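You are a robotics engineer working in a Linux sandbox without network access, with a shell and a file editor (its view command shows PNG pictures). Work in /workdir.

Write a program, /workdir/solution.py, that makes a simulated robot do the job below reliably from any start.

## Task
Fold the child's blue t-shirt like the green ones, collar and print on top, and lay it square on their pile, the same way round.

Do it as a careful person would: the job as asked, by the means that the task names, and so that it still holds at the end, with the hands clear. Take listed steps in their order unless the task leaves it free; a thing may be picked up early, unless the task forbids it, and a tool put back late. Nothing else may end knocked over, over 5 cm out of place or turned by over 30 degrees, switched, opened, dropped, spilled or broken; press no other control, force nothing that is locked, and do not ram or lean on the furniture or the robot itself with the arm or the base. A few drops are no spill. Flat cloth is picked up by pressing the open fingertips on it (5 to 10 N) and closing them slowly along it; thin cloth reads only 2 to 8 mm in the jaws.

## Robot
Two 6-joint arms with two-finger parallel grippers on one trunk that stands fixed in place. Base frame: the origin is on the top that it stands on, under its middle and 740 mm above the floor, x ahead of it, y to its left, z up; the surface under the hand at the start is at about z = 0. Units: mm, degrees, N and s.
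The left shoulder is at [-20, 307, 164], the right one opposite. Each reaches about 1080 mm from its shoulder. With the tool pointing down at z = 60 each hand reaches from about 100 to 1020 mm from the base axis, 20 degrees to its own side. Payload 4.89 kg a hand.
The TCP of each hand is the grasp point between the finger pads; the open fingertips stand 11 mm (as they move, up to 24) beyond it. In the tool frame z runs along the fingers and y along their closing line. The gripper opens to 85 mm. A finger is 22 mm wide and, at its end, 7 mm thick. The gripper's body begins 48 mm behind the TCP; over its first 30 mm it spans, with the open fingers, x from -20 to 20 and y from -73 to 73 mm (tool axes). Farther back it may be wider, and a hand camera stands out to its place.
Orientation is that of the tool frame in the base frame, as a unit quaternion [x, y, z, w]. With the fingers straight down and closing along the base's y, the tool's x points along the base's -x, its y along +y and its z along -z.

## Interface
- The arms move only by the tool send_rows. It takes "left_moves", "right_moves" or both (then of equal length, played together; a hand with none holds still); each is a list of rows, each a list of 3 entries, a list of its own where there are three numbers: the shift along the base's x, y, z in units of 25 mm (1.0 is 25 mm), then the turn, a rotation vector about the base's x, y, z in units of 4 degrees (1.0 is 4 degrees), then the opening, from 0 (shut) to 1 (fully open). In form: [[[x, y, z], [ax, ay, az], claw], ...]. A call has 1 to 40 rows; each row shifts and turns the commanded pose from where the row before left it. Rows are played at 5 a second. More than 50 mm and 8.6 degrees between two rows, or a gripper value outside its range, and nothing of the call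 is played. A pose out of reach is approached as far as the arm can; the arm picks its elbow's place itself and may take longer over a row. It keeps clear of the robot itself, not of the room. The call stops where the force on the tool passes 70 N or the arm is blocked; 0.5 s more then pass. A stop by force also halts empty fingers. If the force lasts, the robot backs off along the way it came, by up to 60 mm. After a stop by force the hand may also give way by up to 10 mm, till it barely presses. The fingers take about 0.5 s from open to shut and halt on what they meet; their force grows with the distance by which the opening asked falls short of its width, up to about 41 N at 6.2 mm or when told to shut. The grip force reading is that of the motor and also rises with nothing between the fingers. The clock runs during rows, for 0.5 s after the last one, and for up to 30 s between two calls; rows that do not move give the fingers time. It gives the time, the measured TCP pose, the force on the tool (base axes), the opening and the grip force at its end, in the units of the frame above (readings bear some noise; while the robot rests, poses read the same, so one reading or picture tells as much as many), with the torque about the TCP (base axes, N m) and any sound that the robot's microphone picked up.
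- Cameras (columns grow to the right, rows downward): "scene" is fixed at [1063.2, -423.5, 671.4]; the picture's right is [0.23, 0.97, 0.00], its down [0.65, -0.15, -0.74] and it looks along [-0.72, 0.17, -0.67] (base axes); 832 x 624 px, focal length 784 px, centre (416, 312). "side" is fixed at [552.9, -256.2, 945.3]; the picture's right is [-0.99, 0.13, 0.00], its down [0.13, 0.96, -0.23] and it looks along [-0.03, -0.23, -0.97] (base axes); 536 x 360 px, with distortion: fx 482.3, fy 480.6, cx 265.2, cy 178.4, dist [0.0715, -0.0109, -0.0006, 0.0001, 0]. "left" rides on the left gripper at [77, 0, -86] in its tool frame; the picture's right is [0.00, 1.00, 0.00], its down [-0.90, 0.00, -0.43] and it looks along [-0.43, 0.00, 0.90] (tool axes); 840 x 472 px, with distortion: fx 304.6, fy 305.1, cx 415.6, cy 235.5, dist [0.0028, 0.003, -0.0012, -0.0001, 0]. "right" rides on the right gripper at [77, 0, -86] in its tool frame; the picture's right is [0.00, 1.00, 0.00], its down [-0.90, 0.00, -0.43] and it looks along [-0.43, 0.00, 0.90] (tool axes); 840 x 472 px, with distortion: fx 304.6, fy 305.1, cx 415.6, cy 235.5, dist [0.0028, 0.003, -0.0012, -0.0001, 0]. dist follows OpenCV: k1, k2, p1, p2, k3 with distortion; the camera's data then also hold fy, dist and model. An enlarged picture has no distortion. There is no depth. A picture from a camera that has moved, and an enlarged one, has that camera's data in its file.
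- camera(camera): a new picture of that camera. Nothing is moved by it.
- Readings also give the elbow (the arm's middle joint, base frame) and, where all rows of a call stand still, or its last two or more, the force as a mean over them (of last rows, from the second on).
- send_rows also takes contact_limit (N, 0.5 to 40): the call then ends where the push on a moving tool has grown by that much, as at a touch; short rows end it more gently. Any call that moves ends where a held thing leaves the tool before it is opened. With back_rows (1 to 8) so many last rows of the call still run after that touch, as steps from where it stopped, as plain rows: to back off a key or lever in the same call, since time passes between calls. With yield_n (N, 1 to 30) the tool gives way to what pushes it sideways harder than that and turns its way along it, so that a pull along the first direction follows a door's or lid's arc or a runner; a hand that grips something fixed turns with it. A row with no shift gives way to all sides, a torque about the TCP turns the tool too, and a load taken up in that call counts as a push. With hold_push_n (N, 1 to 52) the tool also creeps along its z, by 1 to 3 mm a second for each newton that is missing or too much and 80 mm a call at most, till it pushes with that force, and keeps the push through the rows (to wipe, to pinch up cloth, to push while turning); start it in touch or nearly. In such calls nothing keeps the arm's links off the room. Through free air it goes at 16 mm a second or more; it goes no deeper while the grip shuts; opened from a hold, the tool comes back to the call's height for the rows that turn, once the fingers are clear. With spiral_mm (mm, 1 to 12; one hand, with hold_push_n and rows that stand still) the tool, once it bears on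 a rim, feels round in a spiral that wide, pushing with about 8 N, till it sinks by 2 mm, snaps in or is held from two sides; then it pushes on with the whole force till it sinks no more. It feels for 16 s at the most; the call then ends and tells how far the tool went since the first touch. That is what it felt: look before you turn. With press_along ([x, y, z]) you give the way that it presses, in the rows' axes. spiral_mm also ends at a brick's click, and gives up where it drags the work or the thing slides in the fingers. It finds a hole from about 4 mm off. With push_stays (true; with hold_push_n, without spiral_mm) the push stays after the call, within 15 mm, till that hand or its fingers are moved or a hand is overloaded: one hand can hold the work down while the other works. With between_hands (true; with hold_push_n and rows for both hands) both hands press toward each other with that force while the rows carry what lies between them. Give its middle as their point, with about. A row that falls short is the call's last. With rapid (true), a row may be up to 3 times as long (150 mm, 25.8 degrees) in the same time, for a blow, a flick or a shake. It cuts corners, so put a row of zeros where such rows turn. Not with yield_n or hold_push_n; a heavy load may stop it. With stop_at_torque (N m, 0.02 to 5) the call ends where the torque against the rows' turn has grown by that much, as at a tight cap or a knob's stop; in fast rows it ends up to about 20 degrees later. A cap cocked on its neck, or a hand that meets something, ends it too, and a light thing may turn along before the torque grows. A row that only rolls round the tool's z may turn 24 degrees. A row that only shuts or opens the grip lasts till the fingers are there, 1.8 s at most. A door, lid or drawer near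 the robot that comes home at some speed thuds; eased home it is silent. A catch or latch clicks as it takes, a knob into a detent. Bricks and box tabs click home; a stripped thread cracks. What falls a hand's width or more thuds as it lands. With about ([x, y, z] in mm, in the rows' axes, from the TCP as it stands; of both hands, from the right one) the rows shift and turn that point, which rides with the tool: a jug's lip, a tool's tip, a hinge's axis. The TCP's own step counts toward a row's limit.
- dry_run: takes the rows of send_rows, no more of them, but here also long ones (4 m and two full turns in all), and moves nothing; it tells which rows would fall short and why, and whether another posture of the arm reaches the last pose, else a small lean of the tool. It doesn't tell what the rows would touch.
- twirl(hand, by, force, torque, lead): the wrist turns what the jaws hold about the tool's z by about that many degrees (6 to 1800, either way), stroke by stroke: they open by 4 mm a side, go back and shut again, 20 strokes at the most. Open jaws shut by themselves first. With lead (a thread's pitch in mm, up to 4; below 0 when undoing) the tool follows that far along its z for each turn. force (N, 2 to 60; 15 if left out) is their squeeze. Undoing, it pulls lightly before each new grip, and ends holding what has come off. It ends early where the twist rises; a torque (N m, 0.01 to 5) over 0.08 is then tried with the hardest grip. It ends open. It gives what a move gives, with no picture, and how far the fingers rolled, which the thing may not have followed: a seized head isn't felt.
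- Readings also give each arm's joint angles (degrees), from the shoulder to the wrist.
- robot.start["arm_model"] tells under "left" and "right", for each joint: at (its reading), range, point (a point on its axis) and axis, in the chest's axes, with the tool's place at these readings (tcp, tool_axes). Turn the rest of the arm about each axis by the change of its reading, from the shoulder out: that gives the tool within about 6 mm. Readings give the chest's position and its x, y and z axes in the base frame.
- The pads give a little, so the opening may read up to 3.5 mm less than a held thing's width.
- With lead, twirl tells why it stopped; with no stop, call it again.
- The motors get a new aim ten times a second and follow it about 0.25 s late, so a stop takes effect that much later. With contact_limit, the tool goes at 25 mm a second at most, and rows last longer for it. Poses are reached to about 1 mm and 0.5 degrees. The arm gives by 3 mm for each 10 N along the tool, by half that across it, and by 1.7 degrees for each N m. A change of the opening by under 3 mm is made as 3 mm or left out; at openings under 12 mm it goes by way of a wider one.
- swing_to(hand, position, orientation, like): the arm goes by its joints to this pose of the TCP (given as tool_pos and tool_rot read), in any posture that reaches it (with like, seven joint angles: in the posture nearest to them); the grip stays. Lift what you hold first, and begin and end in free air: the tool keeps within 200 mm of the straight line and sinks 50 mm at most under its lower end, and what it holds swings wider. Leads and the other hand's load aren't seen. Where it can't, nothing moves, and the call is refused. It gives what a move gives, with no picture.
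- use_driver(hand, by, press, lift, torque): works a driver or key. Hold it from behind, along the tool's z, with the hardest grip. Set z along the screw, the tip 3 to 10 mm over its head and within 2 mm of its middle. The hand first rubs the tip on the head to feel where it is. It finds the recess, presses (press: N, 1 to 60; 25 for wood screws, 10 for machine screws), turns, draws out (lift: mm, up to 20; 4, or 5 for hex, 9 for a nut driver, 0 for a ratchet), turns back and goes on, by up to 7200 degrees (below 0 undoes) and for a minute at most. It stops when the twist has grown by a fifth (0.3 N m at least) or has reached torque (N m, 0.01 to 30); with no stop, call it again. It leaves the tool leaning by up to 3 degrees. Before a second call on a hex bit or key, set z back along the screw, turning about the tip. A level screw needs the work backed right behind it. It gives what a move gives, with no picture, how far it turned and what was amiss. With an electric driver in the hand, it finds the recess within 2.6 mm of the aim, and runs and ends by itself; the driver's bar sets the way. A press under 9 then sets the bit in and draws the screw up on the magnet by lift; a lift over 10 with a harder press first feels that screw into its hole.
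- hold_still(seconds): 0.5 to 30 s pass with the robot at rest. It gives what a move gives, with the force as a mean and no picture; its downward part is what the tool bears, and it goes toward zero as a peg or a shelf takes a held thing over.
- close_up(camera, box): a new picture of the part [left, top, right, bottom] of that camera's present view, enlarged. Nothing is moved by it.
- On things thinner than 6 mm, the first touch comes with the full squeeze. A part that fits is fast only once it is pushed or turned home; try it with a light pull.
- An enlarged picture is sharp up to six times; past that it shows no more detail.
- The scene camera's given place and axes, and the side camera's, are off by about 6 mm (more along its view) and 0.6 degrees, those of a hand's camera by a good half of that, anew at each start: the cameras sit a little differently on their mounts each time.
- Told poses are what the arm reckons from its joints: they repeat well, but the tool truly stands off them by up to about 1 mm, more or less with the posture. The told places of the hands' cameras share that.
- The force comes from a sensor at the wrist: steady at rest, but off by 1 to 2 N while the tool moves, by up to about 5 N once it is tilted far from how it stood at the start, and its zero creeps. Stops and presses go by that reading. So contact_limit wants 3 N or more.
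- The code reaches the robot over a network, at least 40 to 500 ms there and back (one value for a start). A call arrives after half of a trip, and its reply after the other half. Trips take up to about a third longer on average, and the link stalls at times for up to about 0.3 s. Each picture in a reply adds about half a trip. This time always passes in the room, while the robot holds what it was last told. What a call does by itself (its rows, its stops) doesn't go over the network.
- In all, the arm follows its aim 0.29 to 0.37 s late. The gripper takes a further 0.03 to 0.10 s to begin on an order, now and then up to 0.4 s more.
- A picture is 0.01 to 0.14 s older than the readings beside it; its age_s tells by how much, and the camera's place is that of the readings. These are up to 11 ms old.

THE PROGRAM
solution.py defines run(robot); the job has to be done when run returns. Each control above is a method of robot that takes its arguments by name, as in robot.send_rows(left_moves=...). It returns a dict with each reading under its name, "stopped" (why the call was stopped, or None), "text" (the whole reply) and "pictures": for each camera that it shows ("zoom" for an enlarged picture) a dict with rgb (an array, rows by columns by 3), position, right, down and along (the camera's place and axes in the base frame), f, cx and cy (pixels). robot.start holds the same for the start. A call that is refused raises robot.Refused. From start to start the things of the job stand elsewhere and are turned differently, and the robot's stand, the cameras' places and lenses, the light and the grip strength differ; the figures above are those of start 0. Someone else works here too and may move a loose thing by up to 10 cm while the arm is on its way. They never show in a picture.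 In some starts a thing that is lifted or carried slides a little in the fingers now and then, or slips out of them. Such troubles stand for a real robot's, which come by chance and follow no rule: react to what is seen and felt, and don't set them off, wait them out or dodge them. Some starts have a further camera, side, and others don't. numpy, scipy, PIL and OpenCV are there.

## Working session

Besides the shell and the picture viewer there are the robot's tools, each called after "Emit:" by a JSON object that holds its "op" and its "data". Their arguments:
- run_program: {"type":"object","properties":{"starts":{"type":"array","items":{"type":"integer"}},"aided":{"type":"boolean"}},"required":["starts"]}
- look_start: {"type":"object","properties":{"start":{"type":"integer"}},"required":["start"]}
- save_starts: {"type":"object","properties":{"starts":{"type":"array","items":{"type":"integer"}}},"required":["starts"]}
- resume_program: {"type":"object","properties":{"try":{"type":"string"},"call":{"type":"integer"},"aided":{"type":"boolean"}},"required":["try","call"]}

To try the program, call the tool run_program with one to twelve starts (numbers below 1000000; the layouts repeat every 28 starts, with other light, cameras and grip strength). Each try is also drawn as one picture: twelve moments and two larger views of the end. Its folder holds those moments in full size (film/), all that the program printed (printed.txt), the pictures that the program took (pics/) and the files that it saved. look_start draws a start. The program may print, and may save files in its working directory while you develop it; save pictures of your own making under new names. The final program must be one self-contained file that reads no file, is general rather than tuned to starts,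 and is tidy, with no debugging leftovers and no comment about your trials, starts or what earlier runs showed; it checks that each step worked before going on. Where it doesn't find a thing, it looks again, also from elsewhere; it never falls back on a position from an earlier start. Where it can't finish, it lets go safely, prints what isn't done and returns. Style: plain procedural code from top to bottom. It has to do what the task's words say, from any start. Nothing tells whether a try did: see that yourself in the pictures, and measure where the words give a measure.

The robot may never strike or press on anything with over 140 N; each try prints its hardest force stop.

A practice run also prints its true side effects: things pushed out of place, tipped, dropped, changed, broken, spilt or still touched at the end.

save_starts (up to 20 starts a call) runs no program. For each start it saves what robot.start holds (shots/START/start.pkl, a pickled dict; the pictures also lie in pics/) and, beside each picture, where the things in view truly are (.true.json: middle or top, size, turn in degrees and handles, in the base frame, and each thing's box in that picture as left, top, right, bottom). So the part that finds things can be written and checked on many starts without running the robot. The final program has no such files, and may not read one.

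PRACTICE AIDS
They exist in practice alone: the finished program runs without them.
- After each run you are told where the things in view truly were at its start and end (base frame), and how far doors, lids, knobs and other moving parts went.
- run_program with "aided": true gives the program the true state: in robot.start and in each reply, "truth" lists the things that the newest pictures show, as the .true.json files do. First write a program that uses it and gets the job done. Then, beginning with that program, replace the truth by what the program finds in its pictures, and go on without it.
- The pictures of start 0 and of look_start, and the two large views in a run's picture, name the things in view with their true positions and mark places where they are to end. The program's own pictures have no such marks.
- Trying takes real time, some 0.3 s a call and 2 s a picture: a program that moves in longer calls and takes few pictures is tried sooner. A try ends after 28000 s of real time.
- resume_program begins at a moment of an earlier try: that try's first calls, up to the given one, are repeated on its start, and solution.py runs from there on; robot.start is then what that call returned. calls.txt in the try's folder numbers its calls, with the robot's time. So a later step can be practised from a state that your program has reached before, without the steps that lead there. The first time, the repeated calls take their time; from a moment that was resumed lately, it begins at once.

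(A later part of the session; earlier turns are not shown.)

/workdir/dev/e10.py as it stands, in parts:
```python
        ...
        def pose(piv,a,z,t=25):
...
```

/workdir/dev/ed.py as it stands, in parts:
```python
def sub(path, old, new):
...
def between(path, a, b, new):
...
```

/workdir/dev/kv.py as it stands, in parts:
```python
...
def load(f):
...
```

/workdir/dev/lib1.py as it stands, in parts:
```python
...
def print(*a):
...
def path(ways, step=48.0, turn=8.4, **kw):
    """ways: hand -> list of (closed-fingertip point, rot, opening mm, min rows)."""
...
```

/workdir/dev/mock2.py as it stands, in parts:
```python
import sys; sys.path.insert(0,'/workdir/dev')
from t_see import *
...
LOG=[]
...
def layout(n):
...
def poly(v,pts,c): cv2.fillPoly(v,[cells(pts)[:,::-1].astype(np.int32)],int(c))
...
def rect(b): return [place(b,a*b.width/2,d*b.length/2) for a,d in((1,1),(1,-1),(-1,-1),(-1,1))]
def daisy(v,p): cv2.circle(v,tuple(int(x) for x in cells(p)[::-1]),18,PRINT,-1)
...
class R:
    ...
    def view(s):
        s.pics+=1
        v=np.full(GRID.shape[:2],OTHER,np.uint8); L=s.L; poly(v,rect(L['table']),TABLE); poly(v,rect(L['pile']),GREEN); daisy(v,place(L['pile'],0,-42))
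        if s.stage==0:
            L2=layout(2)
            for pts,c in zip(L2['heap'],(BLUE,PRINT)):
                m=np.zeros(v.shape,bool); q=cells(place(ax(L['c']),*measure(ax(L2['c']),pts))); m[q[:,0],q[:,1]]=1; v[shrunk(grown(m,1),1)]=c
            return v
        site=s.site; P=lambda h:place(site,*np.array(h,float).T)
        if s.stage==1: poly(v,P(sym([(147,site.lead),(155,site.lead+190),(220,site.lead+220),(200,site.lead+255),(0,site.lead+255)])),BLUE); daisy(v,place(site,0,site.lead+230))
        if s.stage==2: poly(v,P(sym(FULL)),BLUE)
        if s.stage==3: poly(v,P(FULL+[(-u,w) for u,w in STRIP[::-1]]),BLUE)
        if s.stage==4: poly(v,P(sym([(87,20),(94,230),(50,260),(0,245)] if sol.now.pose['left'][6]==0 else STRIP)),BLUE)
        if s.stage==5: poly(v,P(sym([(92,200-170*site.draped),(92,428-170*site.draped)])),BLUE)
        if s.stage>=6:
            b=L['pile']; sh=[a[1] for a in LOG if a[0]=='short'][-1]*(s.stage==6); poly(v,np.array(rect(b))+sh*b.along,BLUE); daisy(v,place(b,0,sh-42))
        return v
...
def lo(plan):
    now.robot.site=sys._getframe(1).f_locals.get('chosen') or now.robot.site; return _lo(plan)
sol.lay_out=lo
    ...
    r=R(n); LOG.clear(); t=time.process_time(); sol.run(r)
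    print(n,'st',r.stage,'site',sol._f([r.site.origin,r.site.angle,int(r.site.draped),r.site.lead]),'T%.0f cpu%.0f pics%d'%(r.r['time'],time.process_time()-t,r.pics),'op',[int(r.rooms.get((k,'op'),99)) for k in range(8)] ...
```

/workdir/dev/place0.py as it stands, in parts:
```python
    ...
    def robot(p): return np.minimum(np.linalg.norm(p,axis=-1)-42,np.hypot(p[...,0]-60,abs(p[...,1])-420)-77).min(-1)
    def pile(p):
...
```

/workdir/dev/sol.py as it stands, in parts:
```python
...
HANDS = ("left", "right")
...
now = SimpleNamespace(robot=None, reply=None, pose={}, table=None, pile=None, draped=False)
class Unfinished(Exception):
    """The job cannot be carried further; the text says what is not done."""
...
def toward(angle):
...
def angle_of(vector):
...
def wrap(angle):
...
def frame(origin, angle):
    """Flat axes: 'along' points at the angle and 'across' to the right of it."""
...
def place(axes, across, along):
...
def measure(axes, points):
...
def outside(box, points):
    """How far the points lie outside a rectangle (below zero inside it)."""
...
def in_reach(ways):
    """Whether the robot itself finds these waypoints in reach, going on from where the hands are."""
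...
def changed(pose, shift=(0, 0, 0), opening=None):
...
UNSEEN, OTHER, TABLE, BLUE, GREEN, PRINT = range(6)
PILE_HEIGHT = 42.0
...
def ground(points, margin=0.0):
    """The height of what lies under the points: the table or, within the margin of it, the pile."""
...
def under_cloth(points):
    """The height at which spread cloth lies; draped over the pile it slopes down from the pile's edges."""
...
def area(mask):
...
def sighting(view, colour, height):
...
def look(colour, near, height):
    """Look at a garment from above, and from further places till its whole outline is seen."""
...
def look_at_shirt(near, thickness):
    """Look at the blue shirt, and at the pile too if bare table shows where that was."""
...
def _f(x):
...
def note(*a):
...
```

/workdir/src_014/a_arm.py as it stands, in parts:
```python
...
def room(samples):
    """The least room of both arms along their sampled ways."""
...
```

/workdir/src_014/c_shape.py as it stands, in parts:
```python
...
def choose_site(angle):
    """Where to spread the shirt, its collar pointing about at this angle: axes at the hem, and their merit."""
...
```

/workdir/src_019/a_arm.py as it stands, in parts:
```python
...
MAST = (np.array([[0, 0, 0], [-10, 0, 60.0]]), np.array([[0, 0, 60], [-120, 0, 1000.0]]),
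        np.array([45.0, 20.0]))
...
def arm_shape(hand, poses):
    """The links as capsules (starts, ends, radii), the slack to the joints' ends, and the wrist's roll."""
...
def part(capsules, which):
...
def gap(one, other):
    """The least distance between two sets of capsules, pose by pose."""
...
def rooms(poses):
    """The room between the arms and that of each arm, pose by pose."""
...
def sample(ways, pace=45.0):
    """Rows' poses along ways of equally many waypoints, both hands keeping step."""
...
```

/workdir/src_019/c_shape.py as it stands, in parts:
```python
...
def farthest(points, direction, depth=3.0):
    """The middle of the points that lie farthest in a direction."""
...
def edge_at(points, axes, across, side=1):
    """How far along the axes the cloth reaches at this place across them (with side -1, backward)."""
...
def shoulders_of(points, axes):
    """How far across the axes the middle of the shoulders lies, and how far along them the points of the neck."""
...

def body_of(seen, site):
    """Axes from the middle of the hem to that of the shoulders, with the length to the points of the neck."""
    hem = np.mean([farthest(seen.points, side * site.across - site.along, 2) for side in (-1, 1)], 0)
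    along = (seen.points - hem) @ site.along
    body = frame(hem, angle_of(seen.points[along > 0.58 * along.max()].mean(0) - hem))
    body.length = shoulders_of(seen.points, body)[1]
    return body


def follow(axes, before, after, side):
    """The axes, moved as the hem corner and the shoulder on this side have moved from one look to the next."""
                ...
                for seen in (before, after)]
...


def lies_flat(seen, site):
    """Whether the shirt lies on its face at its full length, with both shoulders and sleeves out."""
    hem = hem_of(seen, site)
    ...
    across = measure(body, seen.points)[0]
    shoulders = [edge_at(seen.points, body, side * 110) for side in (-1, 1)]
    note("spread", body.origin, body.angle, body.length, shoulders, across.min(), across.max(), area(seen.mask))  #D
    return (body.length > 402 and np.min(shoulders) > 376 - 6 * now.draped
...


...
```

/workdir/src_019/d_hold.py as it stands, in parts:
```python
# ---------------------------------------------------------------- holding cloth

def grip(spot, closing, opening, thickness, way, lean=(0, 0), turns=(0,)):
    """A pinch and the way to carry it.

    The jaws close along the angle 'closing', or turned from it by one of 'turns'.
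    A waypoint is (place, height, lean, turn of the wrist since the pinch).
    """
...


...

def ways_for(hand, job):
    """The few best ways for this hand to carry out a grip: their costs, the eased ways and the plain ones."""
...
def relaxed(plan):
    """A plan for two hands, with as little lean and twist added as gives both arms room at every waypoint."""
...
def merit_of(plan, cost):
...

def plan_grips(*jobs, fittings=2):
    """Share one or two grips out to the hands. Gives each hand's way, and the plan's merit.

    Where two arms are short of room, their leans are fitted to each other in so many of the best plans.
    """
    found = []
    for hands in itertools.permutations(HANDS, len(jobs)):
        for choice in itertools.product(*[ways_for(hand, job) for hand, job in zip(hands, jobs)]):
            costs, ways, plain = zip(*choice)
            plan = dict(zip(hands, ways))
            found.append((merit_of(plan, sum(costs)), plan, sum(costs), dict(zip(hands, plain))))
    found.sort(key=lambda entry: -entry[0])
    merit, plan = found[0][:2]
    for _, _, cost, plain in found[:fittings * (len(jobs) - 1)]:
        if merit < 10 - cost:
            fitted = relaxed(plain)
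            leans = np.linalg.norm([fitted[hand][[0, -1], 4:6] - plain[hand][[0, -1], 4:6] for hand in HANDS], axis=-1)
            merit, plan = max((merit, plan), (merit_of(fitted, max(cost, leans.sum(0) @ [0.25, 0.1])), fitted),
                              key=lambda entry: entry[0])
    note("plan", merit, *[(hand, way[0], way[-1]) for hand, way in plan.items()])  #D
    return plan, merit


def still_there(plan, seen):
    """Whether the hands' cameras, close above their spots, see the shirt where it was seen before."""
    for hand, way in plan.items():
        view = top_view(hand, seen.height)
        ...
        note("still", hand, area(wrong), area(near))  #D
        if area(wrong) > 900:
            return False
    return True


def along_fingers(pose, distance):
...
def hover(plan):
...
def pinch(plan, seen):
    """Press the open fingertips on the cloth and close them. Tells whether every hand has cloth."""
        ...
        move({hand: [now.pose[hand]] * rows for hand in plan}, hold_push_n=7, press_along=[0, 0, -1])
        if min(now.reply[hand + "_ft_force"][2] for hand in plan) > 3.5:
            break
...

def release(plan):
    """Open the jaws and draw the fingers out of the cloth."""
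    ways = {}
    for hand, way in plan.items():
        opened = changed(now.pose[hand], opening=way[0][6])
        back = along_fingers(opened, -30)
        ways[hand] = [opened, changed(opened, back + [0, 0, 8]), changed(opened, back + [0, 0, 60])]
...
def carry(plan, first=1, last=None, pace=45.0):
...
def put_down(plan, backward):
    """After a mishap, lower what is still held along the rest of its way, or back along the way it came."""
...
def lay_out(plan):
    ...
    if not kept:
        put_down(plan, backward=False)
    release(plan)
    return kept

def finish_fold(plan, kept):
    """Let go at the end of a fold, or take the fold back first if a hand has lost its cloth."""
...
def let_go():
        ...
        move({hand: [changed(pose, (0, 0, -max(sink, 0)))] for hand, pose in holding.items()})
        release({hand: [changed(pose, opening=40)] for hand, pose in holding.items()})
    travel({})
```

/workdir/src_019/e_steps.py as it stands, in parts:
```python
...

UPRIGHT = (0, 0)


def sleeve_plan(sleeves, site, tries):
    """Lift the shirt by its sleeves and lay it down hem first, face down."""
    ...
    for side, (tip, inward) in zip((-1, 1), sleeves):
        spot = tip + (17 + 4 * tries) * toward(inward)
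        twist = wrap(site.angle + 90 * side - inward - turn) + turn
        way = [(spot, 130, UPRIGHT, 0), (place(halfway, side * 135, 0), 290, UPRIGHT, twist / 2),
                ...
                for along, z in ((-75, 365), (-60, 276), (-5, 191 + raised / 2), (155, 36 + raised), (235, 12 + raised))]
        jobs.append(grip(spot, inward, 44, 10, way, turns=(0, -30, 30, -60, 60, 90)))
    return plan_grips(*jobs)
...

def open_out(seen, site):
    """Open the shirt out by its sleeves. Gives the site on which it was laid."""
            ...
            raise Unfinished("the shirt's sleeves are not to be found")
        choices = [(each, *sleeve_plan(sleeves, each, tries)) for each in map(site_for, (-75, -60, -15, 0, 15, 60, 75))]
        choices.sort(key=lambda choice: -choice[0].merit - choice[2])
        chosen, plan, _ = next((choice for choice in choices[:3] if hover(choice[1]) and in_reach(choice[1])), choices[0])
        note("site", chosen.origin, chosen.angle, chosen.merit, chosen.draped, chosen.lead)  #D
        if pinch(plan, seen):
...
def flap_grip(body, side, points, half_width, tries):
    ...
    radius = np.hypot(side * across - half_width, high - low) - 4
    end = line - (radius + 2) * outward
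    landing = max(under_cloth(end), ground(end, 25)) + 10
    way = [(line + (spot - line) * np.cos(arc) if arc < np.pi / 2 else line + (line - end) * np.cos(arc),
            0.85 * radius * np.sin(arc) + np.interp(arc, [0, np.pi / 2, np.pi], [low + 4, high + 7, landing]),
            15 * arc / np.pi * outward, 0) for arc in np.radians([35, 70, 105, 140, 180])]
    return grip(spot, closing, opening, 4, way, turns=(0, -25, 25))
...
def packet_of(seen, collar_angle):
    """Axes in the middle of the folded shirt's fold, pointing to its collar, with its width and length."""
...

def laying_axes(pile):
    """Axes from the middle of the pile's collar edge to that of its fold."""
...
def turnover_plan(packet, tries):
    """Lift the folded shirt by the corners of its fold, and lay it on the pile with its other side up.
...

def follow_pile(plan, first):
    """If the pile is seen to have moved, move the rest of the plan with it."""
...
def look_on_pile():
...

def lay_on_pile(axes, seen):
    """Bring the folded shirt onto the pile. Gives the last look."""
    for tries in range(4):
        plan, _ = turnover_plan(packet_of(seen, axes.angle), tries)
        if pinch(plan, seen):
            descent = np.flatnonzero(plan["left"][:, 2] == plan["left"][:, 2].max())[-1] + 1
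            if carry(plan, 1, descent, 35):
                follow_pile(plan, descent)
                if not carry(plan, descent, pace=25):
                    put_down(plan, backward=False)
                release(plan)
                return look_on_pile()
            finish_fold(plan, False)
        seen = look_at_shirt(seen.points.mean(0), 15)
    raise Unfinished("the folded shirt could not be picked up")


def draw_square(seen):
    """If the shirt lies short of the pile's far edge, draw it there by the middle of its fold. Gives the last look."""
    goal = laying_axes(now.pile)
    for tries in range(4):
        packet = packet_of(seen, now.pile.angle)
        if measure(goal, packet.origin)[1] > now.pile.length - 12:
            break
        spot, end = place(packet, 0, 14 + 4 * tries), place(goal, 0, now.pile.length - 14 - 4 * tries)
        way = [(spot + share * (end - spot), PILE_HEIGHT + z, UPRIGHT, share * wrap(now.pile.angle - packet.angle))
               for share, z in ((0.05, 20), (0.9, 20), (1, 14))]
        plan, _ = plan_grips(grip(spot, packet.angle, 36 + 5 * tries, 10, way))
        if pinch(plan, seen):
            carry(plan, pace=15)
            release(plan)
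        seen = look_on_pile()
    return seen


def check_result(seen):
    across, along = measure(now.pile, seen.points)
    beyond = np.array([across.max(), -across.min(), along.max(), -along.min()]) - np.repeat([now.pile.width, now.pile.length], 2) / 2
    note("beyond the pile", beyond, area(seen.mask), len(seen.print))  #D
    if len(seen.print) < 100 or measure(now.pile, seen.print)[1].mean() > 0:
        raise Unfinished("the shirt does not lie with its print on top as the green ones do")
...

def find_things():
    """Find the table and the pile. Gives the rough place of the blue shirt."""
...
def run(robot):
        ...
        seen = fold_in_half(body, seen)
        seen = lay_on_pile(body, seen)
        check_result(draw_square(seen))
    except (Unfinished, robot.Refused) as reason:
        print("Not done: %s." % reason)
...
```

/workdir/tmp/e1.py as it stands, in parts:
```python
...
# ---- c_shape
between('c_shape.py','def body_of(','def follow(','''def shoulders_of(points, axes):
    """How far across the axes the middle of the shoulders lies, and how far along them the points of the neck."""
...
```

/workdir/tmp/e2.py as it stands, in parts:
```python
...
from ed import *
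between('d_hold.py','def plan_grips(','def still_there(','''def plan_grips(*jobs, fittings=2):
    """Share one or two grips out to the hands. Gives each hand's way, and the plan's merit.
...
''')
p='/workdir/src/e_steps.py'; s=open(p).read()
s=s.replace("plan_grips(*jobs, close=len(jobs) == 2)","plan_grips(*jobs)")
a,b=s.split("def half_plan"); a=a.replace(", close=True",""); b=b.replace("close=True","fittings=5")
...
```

```bash
cd /workdir && export OMP_NUM_THREADS=1 OPENBLAS_NUM_THREADS=1 && cat > /tmp/e.py <<'EOF'
import sys; sys.path.insert(0,'/workdir/dev')
from ed import *
# ---- shape: length along the drape
between('c_shape.py','def body_of(','def follow(','''def cloth_length(axes, across, along):
    """The length of cloth from the hem to this place, up and down the pile where it is draped."""
    line = place(axes, across, np.linspace(0, along, 60))
    return np.linalg.norm(np.diff(np.column_stack([line, 1.25 * under_cloth(line)]), axis=0), axis=1).sum()


def body_of(seen, site):
    """Axes from the middle of the hem to that of the shoulders, with the length to the points of the neck."""
    hem = np.mean([farthest(seen.points, side * site.across - site.along, 2) for side in (-1, 1)], 0)
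    along = (seen.points - hem) @ site.along
    body = frame(hem, angle_of(seen.points[along > 0.58 * along.max()].mean(0) - hem))
    body.length = cloth_length(body, 0, shoulders_of(seen.points, body)[1])
    return body


''')
sub('c_shape.py','''    shoulders = [edge_at(seen.points, body, side * 110) for side in (-1, 1)]
''','''    shoulders = [cloth_length(body, offset, edge_at(seen.points, body, offset)) for offset in (-110, 110)]
''')
# ---- grips
between('d_hold.py','def grip(','def ways_for(','''def off_edge(spot, closing, opening):
    """Zero where no fingertip comes near an edge of the pile, and less the nearer one does."""
    reach = opening / 2 + 7
    distance = outside(now.pile, place(frame(spot, closing), *np.meshgrid([-11, 11], [-reach, 0, reach])))
    return min(max(distance.min() - 10, -distance.max() - 2), 0)


def on_one_level(choices, opening):
    """The first of these (spot, closing angle) pairs at which no fingertip is near an edge of the pile."""
    return max(choices, key=lambda choice: off_edge(*choice, opening))


def grip(spot, closing, opening, thickness, way, turns=(0,)):
    """A pinch and the way to carry it.

    The jaws close along the angle 'closing', or turned from it by one of 'turns'.
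    A waypoint is (place, height, lean, turn of the wrist since the pinch).
    """
    margins = np.array([off_edge(spot, closing + turn, opening) for turn in turns])
    turns = np.array(turns)[margins > margins.max() - 2]
    fingers = spot + toward(closing + np.r_[turns, turns + 180]) * opening / 2
    height = max(ground(fingers, 10).max(), under_cloth(spot)) + thickness
    poses = [np.r_[spot, height, 0, UPRIGHT, opening]]
    poses += [np.r_[point, z, turn, lean, 0] for point, z, lean, turn in way]
    return SimpleNamespace(way=np.array(poses), closing=closing, turns=turns)


''')
sub('d_hold.py','''holding cloth

''','''holding cloth

UPRIGHT = (0, 0)


''')
sub('e_steps.py','''UPRIGHT = (0, 0)


''','')
between('d_hold.py','def plan_grips(','def still_there(','''def plan_grips(*jobs, fittings=2):
    """Share one or two grips out to the hands. Gives each hand's way, and the plan's merit.

    Where two arms are short of room, their leans are fitted to each other in so many of the best plans.
    """
    plans, to_fit = [], []
    for hands in itertools.permutations(HANDS, len(jobs)):
        found = []
        for choice in itertools.product(*[ways_for(hand, job) for hand, job in zip(hands, jobs)]):
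            costs, ways, plain = zip(*choice)
            plan = dict(zip(hands, ways))
            found.append((merit_of(plan, sum(costs)), plan, sum(costs), dict(zip(hands, plain))))
        found.sort(key=lambda entry: -entry[0])
        plans.append(found[0][:2])
        to_fit += found[:fittings * (len(jobs) - 1)]
    for _, _, cost, plain in sorted(to_fit, key=lambda entry: -entry[0]):
        if max(merit for merit, _ in plans) < 10 - cost:
            fitted = relaxed(plain)
            leans = np.linalg.norm([fitted[hand][[0, -1], 4:6] - plain[hand][[0, -1], 4:6] for hand in HANDS], axis=-1)
            plans.append((merit_of(fitted, max(cost, leans.sum(0) @ [0.3, 0.1])), fitted))
    merit, plan = max(plans, key=lambda entry: entry[0])
    note("plan", merit, *[(hand, way[0], way[-1]) for hand, way in plan.items()])  #D
    return plan, merit


''')
sub('d_hold.py','''        if area(wrong) > 900:''','''        if area(wrong) > 900 and np.linalg.norm(way[0][4:6]) < 30:''')
sub('d_hold.py','for hand in plan) > 3.5:','for hand in plan) > 5:')
sub('d_hold.py','''def release(plan):
    """Open the jaws and draw the fingers out of the cloth."""
    ways = {}
    for hand, way in plan.items():
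        opened = changed(now.pose[hand], opening=way[0][6])
''','''def release(hands, opening=24):
    """Open the jaws and draw the fingers out of the cloth."""
    ways = {}
    for hand in hands:
        opened = changed(now.pose[hand], opening=opening)
''')
sub('d_hold.py','''        return True
    release(plan)
    return False''','''        return True
    release(plan, opening)
    return False''')
sub('d_hold.py','''        put_down(plan, backward=False)
    release(plan)
    return kept''','''        put_down(plan, backward=False)
    release(plan, 36)
    return kept''')
sub('d_hold.py','''        release({hand: [changed(pose, opening=40)] for hand, pose in holding.items()})''','''        release(holding, 40)''')
# ---- sleeves
sub('e_steps.py','''        spot = tip + (17 + 4 * tries) * toward(inward)
''','''        turns = (0, -30, 30, -60, 60, 90)
        spot, _ = on_one_level([(tip + (depth + 4 * tries) * toward(inward), inward + turn)
                                for depth in (17, 23, 29) for turn in turns], 44)
''')
sub('e_steps.py','way, turns=(0, -30, 30, -60, 60, 90)))','way, turns))')
sub('e_steps.py','''        choices = [(each, *sleeve_plan(sleeves, each, tries)) for each in map(site_for, (-75, -60, -15, 0, 15, 60, 75))]
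        choices.sort(key=lambda choice: -choice[0].merit - choice[2])
        chosen, plan, _ = next((choice for choice in choices[:3] if hover(choice[1]) and in_reach(choice[1])), choices[0])
''','''        chosen, plan = choose_site(sleeves, tries)
''')
sub('e_steps.py','def open_out(seen, site):','''def choose_site(sleeves, tries):
    """The best site to which the arms can bring these sleeves, with the plan for that."""
    sites = sorted(map(site_for, (-80, -70, -60, -15, 0, 15, 60, 75)), key=lambda site: -site.merit)
    choices, refused = [], []
    while (sites or choices) and len(refused) < 5:
        while sites and sites[0].merit + 15 > max((merit for merit, _, _ in choices), default=-np.inf):
            plan, merit = sleeve_plan(sleeves, sites[0], tries)
            choices.append((sites[0].merit + merit, sites.pop(0), plan))
        choices.sort(key=lambda choice: -choice[0])
        _, site, plan = choices.pop(0)
        if hover(plan) and in_reach(plan):
            return site, plan
        refused.append((site, plan))
    return refused[0]


def open_out(seen, site):''')
# ---- side folds
sub('e_steps.py','''    end = line - (radius + 2) * outward
    landing = max(under_cloth(end), ground(end, 25)) + 10
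''','''    end = line - (radius - 10) * outward
    landing = max(under_cloth(end), ground(end, 25)) + 16
''')
sub('e_steps.py','15 * arc / np.pi * outward, 0)','40 * arc / np.pi * outward, 0)')
# ---- turnover
between('e_steps.py','def laying_axes(','def follow_pile(','''def turnover_plan(packet, offsets, tries):
    """Lift the folded shirt by its fold, at these places across it, and lay it on the pile with its other side up.

    It hangs free on the way and is laid down collar first.
    """
    drop, depth = packet.length - 14, 15 + 4 * tries
    goal = frame(place(now.pile, 0, packet.length / 2 + 3), now.pile.angle + 180)
    turn = wrap(goal.angle - packet.angle)
    course = drop * np.array([(-0.08, 1.15), (-0.08, 0.95), (0.02, 0.92), (0.14, 0.87), (0.26, 0.79), (0.38, 0.69),
                              (0.5, 0.58), (0.62, 0.46), (0.74, 0.34), (0.86, 0.22), (0.94, 0.14), (1, 0.09)])
    jobs = []
    for offset in offsets:
        way = [(place(packet, offset, along), z + under_cloth(place(packet, offset, along)), UPRIGHT, 0)
               for along, z in ((18, 30), (26, 60), (45, 105), (70, 150), (95, 195))]
        for share in np.linspace(0, 1, 16):
            middle = (1 - share) * place(packet, 0, 130) + share * place(goal, 0, course[0, 0])
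            way.append((place(frame(middle, packet.angle + share * turn), offset, 0),
                        PILE_HEIGHT + drop + 42, UPRIGHT, share * turn))
        way += [(place(goal, offset, along), PILE_HEIGHT + z, -50 * max(along / drop, 0) * goal.along, turn)
                for along, z in course]
        jobs.append(grip(place(packet, offset, depth), packet.angle, 2 * depth + 10, 10, way))
    return plan_grips(*jobs, fittings=0)


''')
between('e_steps.py','def lay_on_pile(','def find_things(','''def lay_on_pile(axes, seen):
    """Bring the folded shirt onto the pile, with both hands where they have room. Gives its width."""
    for tries in range(4):
        packet = packet_of(seen, axes.angle)
        plan, merit = turnover_plan(packet, np.array([-1, 1]) * (packet.width / 2 - 26), tries)
        if merit < 9 or not (hover(plan) and in_reach(plan)):
            plan, _ = turnover_plan(packet, [0], tries)
        if pinch(plan, seen):
            heights = next(iter(plan.values()))[:, 2]
            descent = np.flatnonzero(heights == heights.max())[-1] + 1
            if carry(plan, 1, descent, 35):
                follow_pile(plan, descent)
                if not carry(plan, descent, pace=25):
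                    put_down(plan, backward=False)
                release(plan)
                return packet.width
            finish_fold(plan, False)
        seen = look_at_shirt(seen.points.mean(0), 15)
    raise Unfinished("the folded shirt could not be picked up")


def pulls_to_square(seen, width):
    """For each corner of the shirt on the pile: its edge, the way outward, and the pull that it needs."""
    across, along = measure(now.pile, seen.points)
    middle = (along.max() + along.min()) / 2
    pulls = []
    for side, end in itertools.product((-1, 1), (-1, 1)):
        level = middle + (60 if end > 0 else -80)
        edge = (side * across[np.abs(along - level) < 8]).max(initial=-width)
        outward = side * now.pile.across
        pull = max(width / 2 - edge, 0) * outward + end * max(-end * middle, 0) * now.pile.along
        pulls.append((place(now.pile, side * edge, level), outward, pull))
    note("pulls", [np.linalg.norm(pull) for _, _, pull in pulls], middle)  #D
    return pulls


def square_up(width):
    """Draw out each corner of the shirt that lies short of the pile's. Gives the last look."""
    seen = look_on_pile()
    for tries in range(5):
        edge, outward, pull = max(pulls_to_square(seen, width), key=lambda entry: np.linalg.norm(entry[2]))
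        if not 10 + 1.5 * tries < np.linalg.norm(pull) < 130:
            break
        spot = edge - 10 * outward
        way = [(spot + 0.1 * pull, PILE_HEIGHT + 16, -10 * outward, 0),
               (spot + pull + 2 * outward, PILE_HEIGHT + 16, -40 * outward, 0)]
        plan, _ = plan_grips(grip(spot, angle_of(outward), 28, 12, way))
        if pinch(plan, seen):
            carry(plan, pace=15)
            release(plan)
        seen = look_on_pile()
    return seen


def check_result(seen):
    across, along = measure(now.pile, seen.points)
    beyond = np.r_[np.array([across.max(), -across.min()]) - now.pile.width / 2,
                   np.array([along.max(), -along.min()]) - now.pile.length / 2]
    note("beyond the pile", beyond, area(seen.mask), len(seen.print))  #D
    if len(seen.print) < 100 or measure(now.pile, seen.print)[1].mean() > 30:
        raise Unfinished("the shirt does not lie with its print on top as the green ones do")
    if beyond.max() > 15 or beyond.min() < -25:
        raise Unfinished("the shirt does not lie square on the pile")


''')
sub('e_steps.py','''        seen = lay_on_pile(body, seen)
        check_result(draw_square(seen))
''','''        width = lay_on_pile(body, seen)
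        check_result(square_up(min(width + 4, now.pile.width)))
''')
s=open('/workdir/dev/mock2.py').read()
s=s.replace("sh=[a[1] for a in LOG if a[0]=='short'][-1]*(s.stage==6); poly(v,np.array(rect(b))+sh*b.along,BLUE); daisy(v,place(b,0,sh-42))",
 "w=[70 if s.stage<k else 92 for k in (7,8)]; poly(v,place(b,np.array([-92,92,w[0],-w[1]]),np.array([-112,-112,112,112])),BLUE); daisy(v,place(b,0,-22))")
s=s.replace("'short',[a[1] for a in LOG if a[0]=='short']","'hands',[len(a)-2 for a in LOG if a[0]=='plan'][-4:],'op1',r.op1").replace("[-6:],","[-8:],")
s=s.replace("or now.robot.site; return","or now.robot.site; now.robot.__dict__.setdefault('op1',[(h[0],int(np.linalg.norm(w[0][4:6])),int(w[0][2])) for h,w in plan.items()]); return")
open('/workdir/dev/mock2.py','w').write(s)
EOF
python /tmp/e.py && python dev/build.py /workdir/dev/sol.py && cat > dev/flat.py <<'EOF'
import sys; sys.path.insert(0,'/workdir/dev')
from kv import *
import sol
sol.note=lambda *a: print('   ',*[sol._f(x) for x in a]) if a[0]=='spread' else 0
for a in sys.argv[1:]:
    run,s,ks=a.split(':')
    for k in ks.split(','):
        d=load(glob.glob(f'/workdir/runs/{run}_start{s}/k_{int(k):03d}_*.pkl')[0]); now.table=d['table']; now.pile=d['pile']; now.draped=d['draped']
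        print(a,k,sol.lies_flat(sol.sighting(d['view'],BLUE,5),frame((100,0),0)))
EOF
ls runs/019_start1028/k_*spread* runs/019_start1017/k_*spread*; python dev/flat.py 019:1023:12,15,18,36,39,42,48,51,54 019:1028:13 019:1017:12
```

```text
/workdir/dev/sol.py 1237 lines
runs/019_start1017/k_005_spread_shirt.pkl
runs/019_start1017/k_008_spread_shirt.pkl
runs/019_start1017/k_009_spread_shirt.pkl
runs/019_start1017/k_012_spread_shirt.pkl
runs/019_start1028/k_005_spread_shirt.pkl
runs/019_start1028/k_008_spread_shirt.pkl
runs/019_start1028/k_009_spread_shirt.pkl
runs/019_start1028/k_012_spread_shirt.pkl
runs/019_start1028/k_013_spread_shirt.pkl
    spread (104 -56) -2.5 376 (333 378) -218 196 113260
019:1023:12,15,18,36,39,42,48,51,54 12 False
    spread (108 -61) 3.2 421 (397 381) -189 185 120112
019:1023:12,15,18,36,39,42,48,51,54 15 True
    spread (100 -64) 2.4 421 (398 385) -190 186 120556
019:1023:12,15,18,36,39,42,48,51,54 18 True
    spread (98 -60) -2.0 367 (346 378) -208 169 111116
019:1023:12,15,18,36,39,42,48,51,54 36 False
    spread (96 -60) 1.5 426 (384 397) -208 183 122628
019:1023:12,15,18,36,39,42,48,51,54 39 True
    spread (102 -56) -0.6 431 (394 400) -184 178 121588
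019:1023:12,15,18,36,39,42,48,51,54 42 True
    spread (100 -54) -1.1 399 (372 384) -214 176 119756
019:1023:12,15,18,36,39,42,48,51,54 48 False
    spread (100 -56) 0.5 423 (379 380) -215 187 120776
019:1023:12,15,18,36,39,42,48,51,54 51 True
    spread (96 -54) 0.8 426 (378 383) -214 190 123108
019:1023:12,15,18,36,39,42,48,51,54 54 True
    spread (176 8.5) 1.2 348 (322 322) -237 235 112756
019:1028:13 13 False
    spread (98 -5.0) -0.1 423 (390 395) -210 218 128644
019:1017:12 12 True
```

```bash
cd /workdir && export OMP_NUM_THREADS=1 OPENBLAS_NUM_THREADS=1 && (python dev/mock2.py 0 1 2 3 4 5 6 7 8 9 10 11 12 13 > tmp/mA.txt 2>&1 & python dev/mock2.py 14 15 16 17 18 19 20 21 22 23 24 25 26 27 > tmp/mB.txt 2>&1; wait; cat tmp/mA.txt tmp/mB.txt)
```

```text
0 st 8 site ((148 21) -15 0 175) T173 cpu34 pics29 op [-28, 36, 54, 35, 31, 35, 84, 91] tr [13, -8, 69, 36, 31, 31, 99, 99] plans [15, 17, 16, 15, -427, 15, 18, 18] hands [2, 1, 1, 1] op1 [('l', 12, 10), ('r', 0, 10)]
1 st 8 site ((153 16) -15 0 175) T179 cpu27 pics29 op [-27, 40, 48, 32, 31, 15, 52, -17] tr [47, -6, 70, 32, 31, 31, 68, -17] plans [16, 17, 16, 15, -401, 14, 16, -61] hands [2, 1, 1, 1] op1 [('l', 0, 10), ('r', 0, 10)]
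2 st 8 site ((217 -139) 60 0 175) T177 cpu8 pics29 op [12, 11, 14, 27, 5, 8, 68, 13] tr [25, 48, 22, 99, 12, -4, 8, 32] plans [13, 7, 15, 12, -251, 12, 17, 10] hands [2, 1, 1, 1] op1 [('l', 0, 10), ('r', 0, 10)]
3 st 8 site ((143 26) -15 0 175) T178 cpu27 pics29 op [-20, 30, 56, 43, 31, 31, 59, -8] tr [-7, -6, 68, 63, 31, 31, 81, -8] plans [15, 17, 16, 15, -97, 15, 17, 7] hands [2, 1, 1, 1] op1 [('l', 0, 10), ('r', 2, 10)]
4 st 8 site ((148 21) -15 0 175) T169 cpu25 pics29 op [-26, 36, 52, 36, 31, 22, 6, 6] tr [21, -8, 69, 36, 31, 31, 46, 8] plans [15, 17, 16, 15, -450, 15, 0, 0] hands [2, 1, 1, 1] op1 [('l', 0, 10), ('r', 0, 10)]
5 st 8 site ((100 35) 0.0 1 175) T165 cpu7 pics32 op [44, 14, 13, 20, 14, -22, 99, 99] tr [45, 77, 52, 16, 31, 31, -22, 45] plans [17, 14, 13, 15, 14, 14, 18, 18] hands [2, 2, 1, 1] op1 [('l', 0, 10), ('r', 0, 10)]
6 st 8 site ((100 -20) 0.0 1 175) T166 cpu10 pics32 op [20, 14, 33, 18, 17, 5, 39, 99] tr [45, 71, 33, 18, 33, 33, 5, 47] plans [15, 14, 16, 14, 14, 15, 16, 18] hands [2, 2, 1, 1] op1 [('l', 0, 10), ('r', 0, 10)]
7 st 8 site ((148 21) -15 0 175) T169 cpu32 pics29 op [-27, 36, 52, 36, 31, 52, 97, 99] tr [4, -8, 69, 36, 31, 31, 99, 99] plans [15, 17, 16, 15, -379, 16, 18, 18] hands [2, 1, 1, 1] op1 [('l', 16, 10), ('r', 0, 10)]
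8 st 8 site ((148 21) -15 0 175) T183 cpu30 pics29 op [-26, 36, 53, 35, 31, 14, 29, -4] tr [16, -8, 69, 36, 31, 31, 47, 14] plans [15, 17, 16, 15, -229, 14, 15, 6] hands [2, 1, 1, 1] op1 [('l', 0, 10), ('r', 0, 10)]
9 st 8 site ((100 -25) 0.0 1 175) T163 cpu10 pics32 op [45, 11, 28, 13, 15, -26, 95, 99] tr [17, 73, 33, 38, 31, 31, -26, 17] plans [16, 14, 16, 13, 14, 14, 18, 18] hands [2, 2, 1, 1] op1 [('l', 0, 10), ('r', 0, 10)]
10 st 8 site ((148 21) -15 0 175) T188 cpu20 pics29 op [-26, 36, 53, 35, 31, -18, 21, -3] tr [20, -8, 69, 36, 31, 31, 40, 47] plans [15, 17, 16, 15, -381, -58, 15, 9] hands [2, 1, 1, 1] op1 [('l', 0, 10), ('r', 0, 10)]
11 st 8 site ((148 21) -15 0 175) T189 cpu23 pics29 op [-26, 36, 53, 35, 31, -22, 16, 16] tr [26, -8, 69, 36, 31, 31, 35, 19] plans [15, 17, 16, 15, -104, -67, 14, 14] hands [2, 1, 1, 1] op1 [('l', 0, 10), ('r', 0, 10)]
12 st 8 site ((100 0.0) 0.0 1 175) T167 cpu9 pics32 op [45, 23, 27, 28, 28, -12, 25, 67] tr [48, 62, 36, 37, 33, 33, -12, 42] plans [16, 15, 15, 15, 15, 15, 15, 18] hands [2, 2, 1, 1] op1 [('l', 0, 10), ('r', 0, 10)]
13 st 8 site ((148 21) -15 0 175) T188 cpu18 pics29 op [-26, 36, 53, 35, 31, 14, 17, 17] tr [15, -8, 69, 36, 31, 31, 33, 17] plans [15, 17, 16, 15, -430, 7, 15, 15] hands [2, 1, 1, 1] op1 [('l', 0, 10), ('r', 0, 10)]
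14 st 8 site ((143 16) -15 0 175) T170 cpu35 pics29 op [-27, 38, 44, 35, 31, 63, 99, 99] tr [1, -5, 71, 53, 31, 31, 99, 99] plans [16, 17, 15, 15, -785, 17, 18, 18] hands [2, 1, 1, 1] op1 [('l', 21, 10), ('r', 1, 10)]
15 st 8 site ((95 -50) 0.0 1 130) T168 cpu8 pics31 op [1, 11, 2, 23, 13, 40, 33, 50] tr [73, 77, 30, 13, 28, 29, 86, 39] plans [14, 14, 12, 9, -39, 16, 16, 18] hands [2, 1, 1, 1] op1 [('l', 0, 10), ('r', 0, 10)]
16 st 8 site ((319 -292) 75 0 175) T167 cpu32 pics29 op [1, 20, 16, 13, 6, 99, 27, 86] tr [24, 64, 32, 98, 6, 28, 63, 41] plans [14, 13, 12, 6, -65, 18, 15, 18] hands [2, 1, 1, 1] op1 [('l', 16, 10), ('r', 0, 10)]
17 st 8 site ((148 21) -15 0 175) T167 cpu27 pics29 op [-26, 36, 52, 36, 31, 15, 78, 38] tr [20, -8, 69, 36, 31, 31, 99, 66] plans [15, 17, 16, 15, -267, 14, 17, 15] hands [2, 1, 1, 1] op1 [('l', 0, 10), ('r', 0, 10)]
18 st 8 site ((100 0.0) 0.0 1 175) T167 cpu7 pics31 op [20, 23, 28, 29, 28, 33, 99, 99] tr [19, 62, 36, 37, 33, 33, 19, 19] plans [15, 15, 15, 15, 8, 15, 18, 18] hands [2, 1, 1, 1] op1 [('l', 3, 10), ('r', 0, 10)]
19 st 8 site ((140 -15) 0.0 0 175) T178 cpu7 pics29 op [15, 20, 45, 48, 31, -21, -3, -3] tr [0, 44, 42, 51, 31, 31, 26, -3] plans [15, 16, 16, 15, -269, -64, 8, 8] hands [2, 1, 1, 1] op1 [('l', 0, 10), ('r', 0, 10)]
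20 st 8 site ((100 0.0) 0.0 1 175) T171 cpu7 pics32 op [27, 23, 26, 27, 28, -23, 95, 99] tr [23, 62, 36, 37, 33, 33, -23, 23] plans [15, 15, 15, 15, 15, 13, 18, 18] hands [2, 2, 1, 1] op1 [('l', 0, 10), ('r', 0, 10)]
21 st 8 site ((100 -25) 0.0 1 160) T164 cpu7 pics32 op [19, 11, 29, 13, 15, -22, 6, 55] tr [67, 73, 27, 39, 31, 31, -22, 18] plans [0, 14, 16, 13, 14, 14, 14, 18] hands [2, 2, 1, 1] op1 [('l', 4, 10), ('r', 0, 10)]
22 st 8 site ((100 0.0) 0.0 1 175) T166 cpu7 pics32 op [32, 23, 25, 26, 28, -21, 99, 99] tr [16, 62, 36, 37, 33, 33, -21, 16] plans [15, 15, 15, 15, 15, 14, 18, 18] hands [2, 2, 1, 1] op1 [('l', 0, 10), ('r', 0, 10)]
23 st 8 site ((95 -50) 0.0 1 175) T168 cpu7 pics31 op [13, 11, 0, 23, 13, 40, 99, 99] tr [48, 85, 30, 12, 28, 29, 48, 48] plans [14, 14, 12, 9, 8, 16, 18, 18] hands [2, 1, 1, 1] op1 [('l', 0, 10), ('r', 0, 10)]
24 st 8 site ((148 21) -15 0 175) T187 cpu15 pics29 op [-26, 36, 53, 35, 31, -24, 19, 19] tr [18, -8, 69, 36, 31, 31, 32, 21] plans [15, 17, 16, 15, -125, -73, 14, 14] hands [2, 1, 1, 1] op1 [('l', 0, 10), ('r', 0, 10)]
25 st 8 site ((100 -55) 0.0 1 175) T171 cpu13 pics32 op [13, 12, 1, 22, 7, -24, 83, 99] tr [28, 85, 29, 13, 31, 31, -24, 41] plans [14, 14, 14, 12, 8, 14, 18, 18] hands [2, 2, 1, 1] op1 [('l', 0, 10), ('r', 4, 10)]
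26 st 8 site ((143 26) -15 0 175) T187 cpu28 pics29 op [-27, 30, 56, 43, 31, 15, -3, -3] tr [23, -7, 68, 63, 31, 31, -4, -5] plans [15, 17, 16, 15, -69, 14, 9, 9] hands [2, 1, 1, 1] op1 [('l', 0, 10), ('r', 0, 10)]
27 st 8 site ((100 -15) 0.0 1 175) T165 cpu10 pics32 op [59, 12, 35, 20, 19, -9, 99, 99] tr [44, 69, 33, 20, 31, 31, -9, 44] plans [17, 14, 15, 15, 15, 15, 18, 18] hands [2, 2, 1, 1] op1 [('l', 0, 10), ('r', 0, 10)]
```

```bash
cd /workdir && export OMP_NUM_THREADS=1 OPENBLAS_NUM_THREADS=1 && cat > dev/dbg.py <<'EOF'
"""dbg.py layout stage: print the moves with little room in that stage"""
import sys; sys.path.insert(0,'/workdir/dev')
import mock2
from mock2 import *
n,stage=int(sys.argv[1]),int(sys.argv[2]); lim=float(sys.argv[3]) if len(sys.argv)>3 else 8
old=sol.move
def parts(h,p):
    links,slack,roll=arm_shape(h,p[None])
    return 'slack%.0f roll%.0f self%.0f mast%.0f'%(slack[0],roll[0],gap(part(links,slice(5,None)),part(links,slice(3)))[0]-34,gap(part(links,slice(2,None)),MAST)[0]-15)
_m=mock2._move
def m2(ways,pace=45.,**o):
    r=now.robot
    if r.stage==stage:
        k=len(next(iter(ways.values()))); sm=sample({h:[now.pose[h],*ways.get(h,[now.pose[h]]*k)] for h in HANDS}); rm=rooms(sm)
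        if rm.min()<lim:
            print('move by',sys._getframe(2).f_code.co_name)
            for i in np.flatnonzero(rm.min(0)<lim)[::2]: print('  ',i,len(rm[0]),sol._f(rm[:,i]),*[h[0]+sol._f(sm[h][i])+parts(h,sm[h][i]) for h in ways])
    return _m(ways,pace,**o)
mock2._move=m2
layout(2); r=R(n); sol.run(r)
EOF
python dev/dbg.py 7 0 12 & python dev/dbg.py 20 5 > tmp/d1.txt; wait; cat tmp/d1.txt; python dev/dbg.py 11 5 & python dev/dbg.py 1 7 > tmp/d1.txt; wait; cat tmp/d1.txt
```

```text
move by travel
   27 30 (57 4.9 156) l(537 -403 140 -44 12 -12 44)slack5 roll8 self249 mast110 r(770 -409 140 33 -0.7 -0.4 44)slack156 roll-43 self249 mast204
move by travel
   1 5 (62 12 167) l(537 -403 110 -44 12 -12 44)slack12 roll8 self249 mast110 r(770 -409 109 33 -0.7 -0.4 44)slack167 roll-43 self249 mast204
   3 5 (62 12 167) l(537 -403 110 -44 12 -12 44)slack12 roll8 self249 mast110 r(770 -409 109 33 -0.7 -0.4 44)slack167 roll-43 self249 mast204
move by stretch
   2 3 (-28 67 65) l(184 -233 365 -5.5 16 -27 0.0)slack216 roll63 self252 mast67 r(306 223 365 157 -5.6 3.1 0.0)slack65 roll-102 self249 mast123
move by carry
   0 17 (1.6 68 75) l(187 -219 367 -5.5 16 -27 0.0)slack218 roll62 self251 mast68 r(302 209 367 157 -5.6 3.1 0.0)slack75 roll-102 self249 mast131
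   4 17 (12 68 118) l(203 -219 276 -4.7 17 -24 0.0)slack218 roll62 self245 mast68 r(315 201 276 155 -5.4 -0.0 0.0)slack118 roll-101 self248 mast130
move by release
   2 5 (12 133 68) l(483 -288 49 -15 10 -15 36)slack159 roll34 self255 mast133 r(604 130 49 152 -6.4 -10 36)slack68 roll-115 self248 mast171
   4 5 (-8.7 131 54) l(483 -288 101 -15 10 -15 36)slack148 roll34 self253 mast131 r(604 130 101 152 -6.4 -10 36)slack54 roll-115 self248 mast172
move by release
   2 5 (11 196 -10) l(495 109 89 -40 -32 -38 24)slack241 roll-50 self240 mast196 r(593 25 90 140 -24 -38 24)slack-10 roll-99 self249 mast171
   4 5 (11 196 -23) l(495 109 141 -40 -32 -38 24)slack241 roll-50 self244 mast196 r(593 25 142 140 -24 -38 24)slack-23 roll-99 self224 mast171
move by carry
   27 31 (190 120 -22) r(203 -429 300 64 -6.5 -4.3 0.0)slack13 roll-111 self80 mast-22
   29 31 (175 120 1.3) r(194 -442 300 64 -7.5 7.8 0.0)slack18 roll-131 self64 mast1
move by travel
   30 35 (185 120 4.7) l(400 470 300 0.0 0.0 0.0 85)slack184 roll-31 self221 mast120 r(228 -458 162 -227 -7.2 14 33)slack14 roll164 self5 mast30
   32 35 (184 120 -10) l(400 470 300 0.0 0.0 0.0 85)slack184 roll-31 self221 mast120 r(219 -456 147 -243 -6.0 15 30)slack-8 roll175 self-10 mast20
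   34 35 (186 120 -18) l(400 470 300 0.0 0.0 0.0 85)slack184 roll-31 self221 mast120 r(215 -455 126 -250 -5.4 15 28)slack-18 roll180 self-15 mast15
move by pinch
   0 3 (186 120 -18) r(215 -455 126 -250 -5.4 15 28)slack-18 roll180 self-15 mast15
   2 3 (194 120 -18) r(215 -455 56 -250 -5.4 15 28)slack-18 roll180 self-16 mast31
move by pinch
   0 4 (194 120 -18) r(215 -455 56 -250 -5.4 15 28)slack-18 roll180 self-16 mast31
   2 4 (194 120 -18) r(215 -455 56 -250 -5.4 15 28)slack-18 roll180 self-16 mast31
move by pinch
   0 3 (194 120 -18) r(215 -455 57 -250 -5.4 15 28)slack-18 roll180 self-16 mast31
   2 3 (194 120 -18) r(215 -455 57 -250 -5.4 15 0.0)slack-18 roll180 self-16 mast31
move by carry
   0 6 (194 120 -18) r(215 -455 57 -250 -5.4 15 0.0)slack-18 roll180 self-16 mast31
   2 6 (253 120 -9.3) r(214 -456 58 -250 -6.2 26 0.0)slack-9 roll176 self-5 mast100
   4 6 (319 120 -1.0) r(205 -458 58 -250 -7.0 35 0.0)slack-1 roll172 self3 mast169
move by release
   0 5 (349 120 3.2) r(196 -461 58 -250 -7.4 40 0.0)slack3 roll169 self6 mast200
   2 5 (347 120 2.2) r(200 -480 89 -250 -7.4 40 24)slack3 roll170 self2 mast198
   4 5 (316 120 -15) r(200 -480 141 -250 -7.4 40 24)slack3 roll170 self-15 mast168
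```

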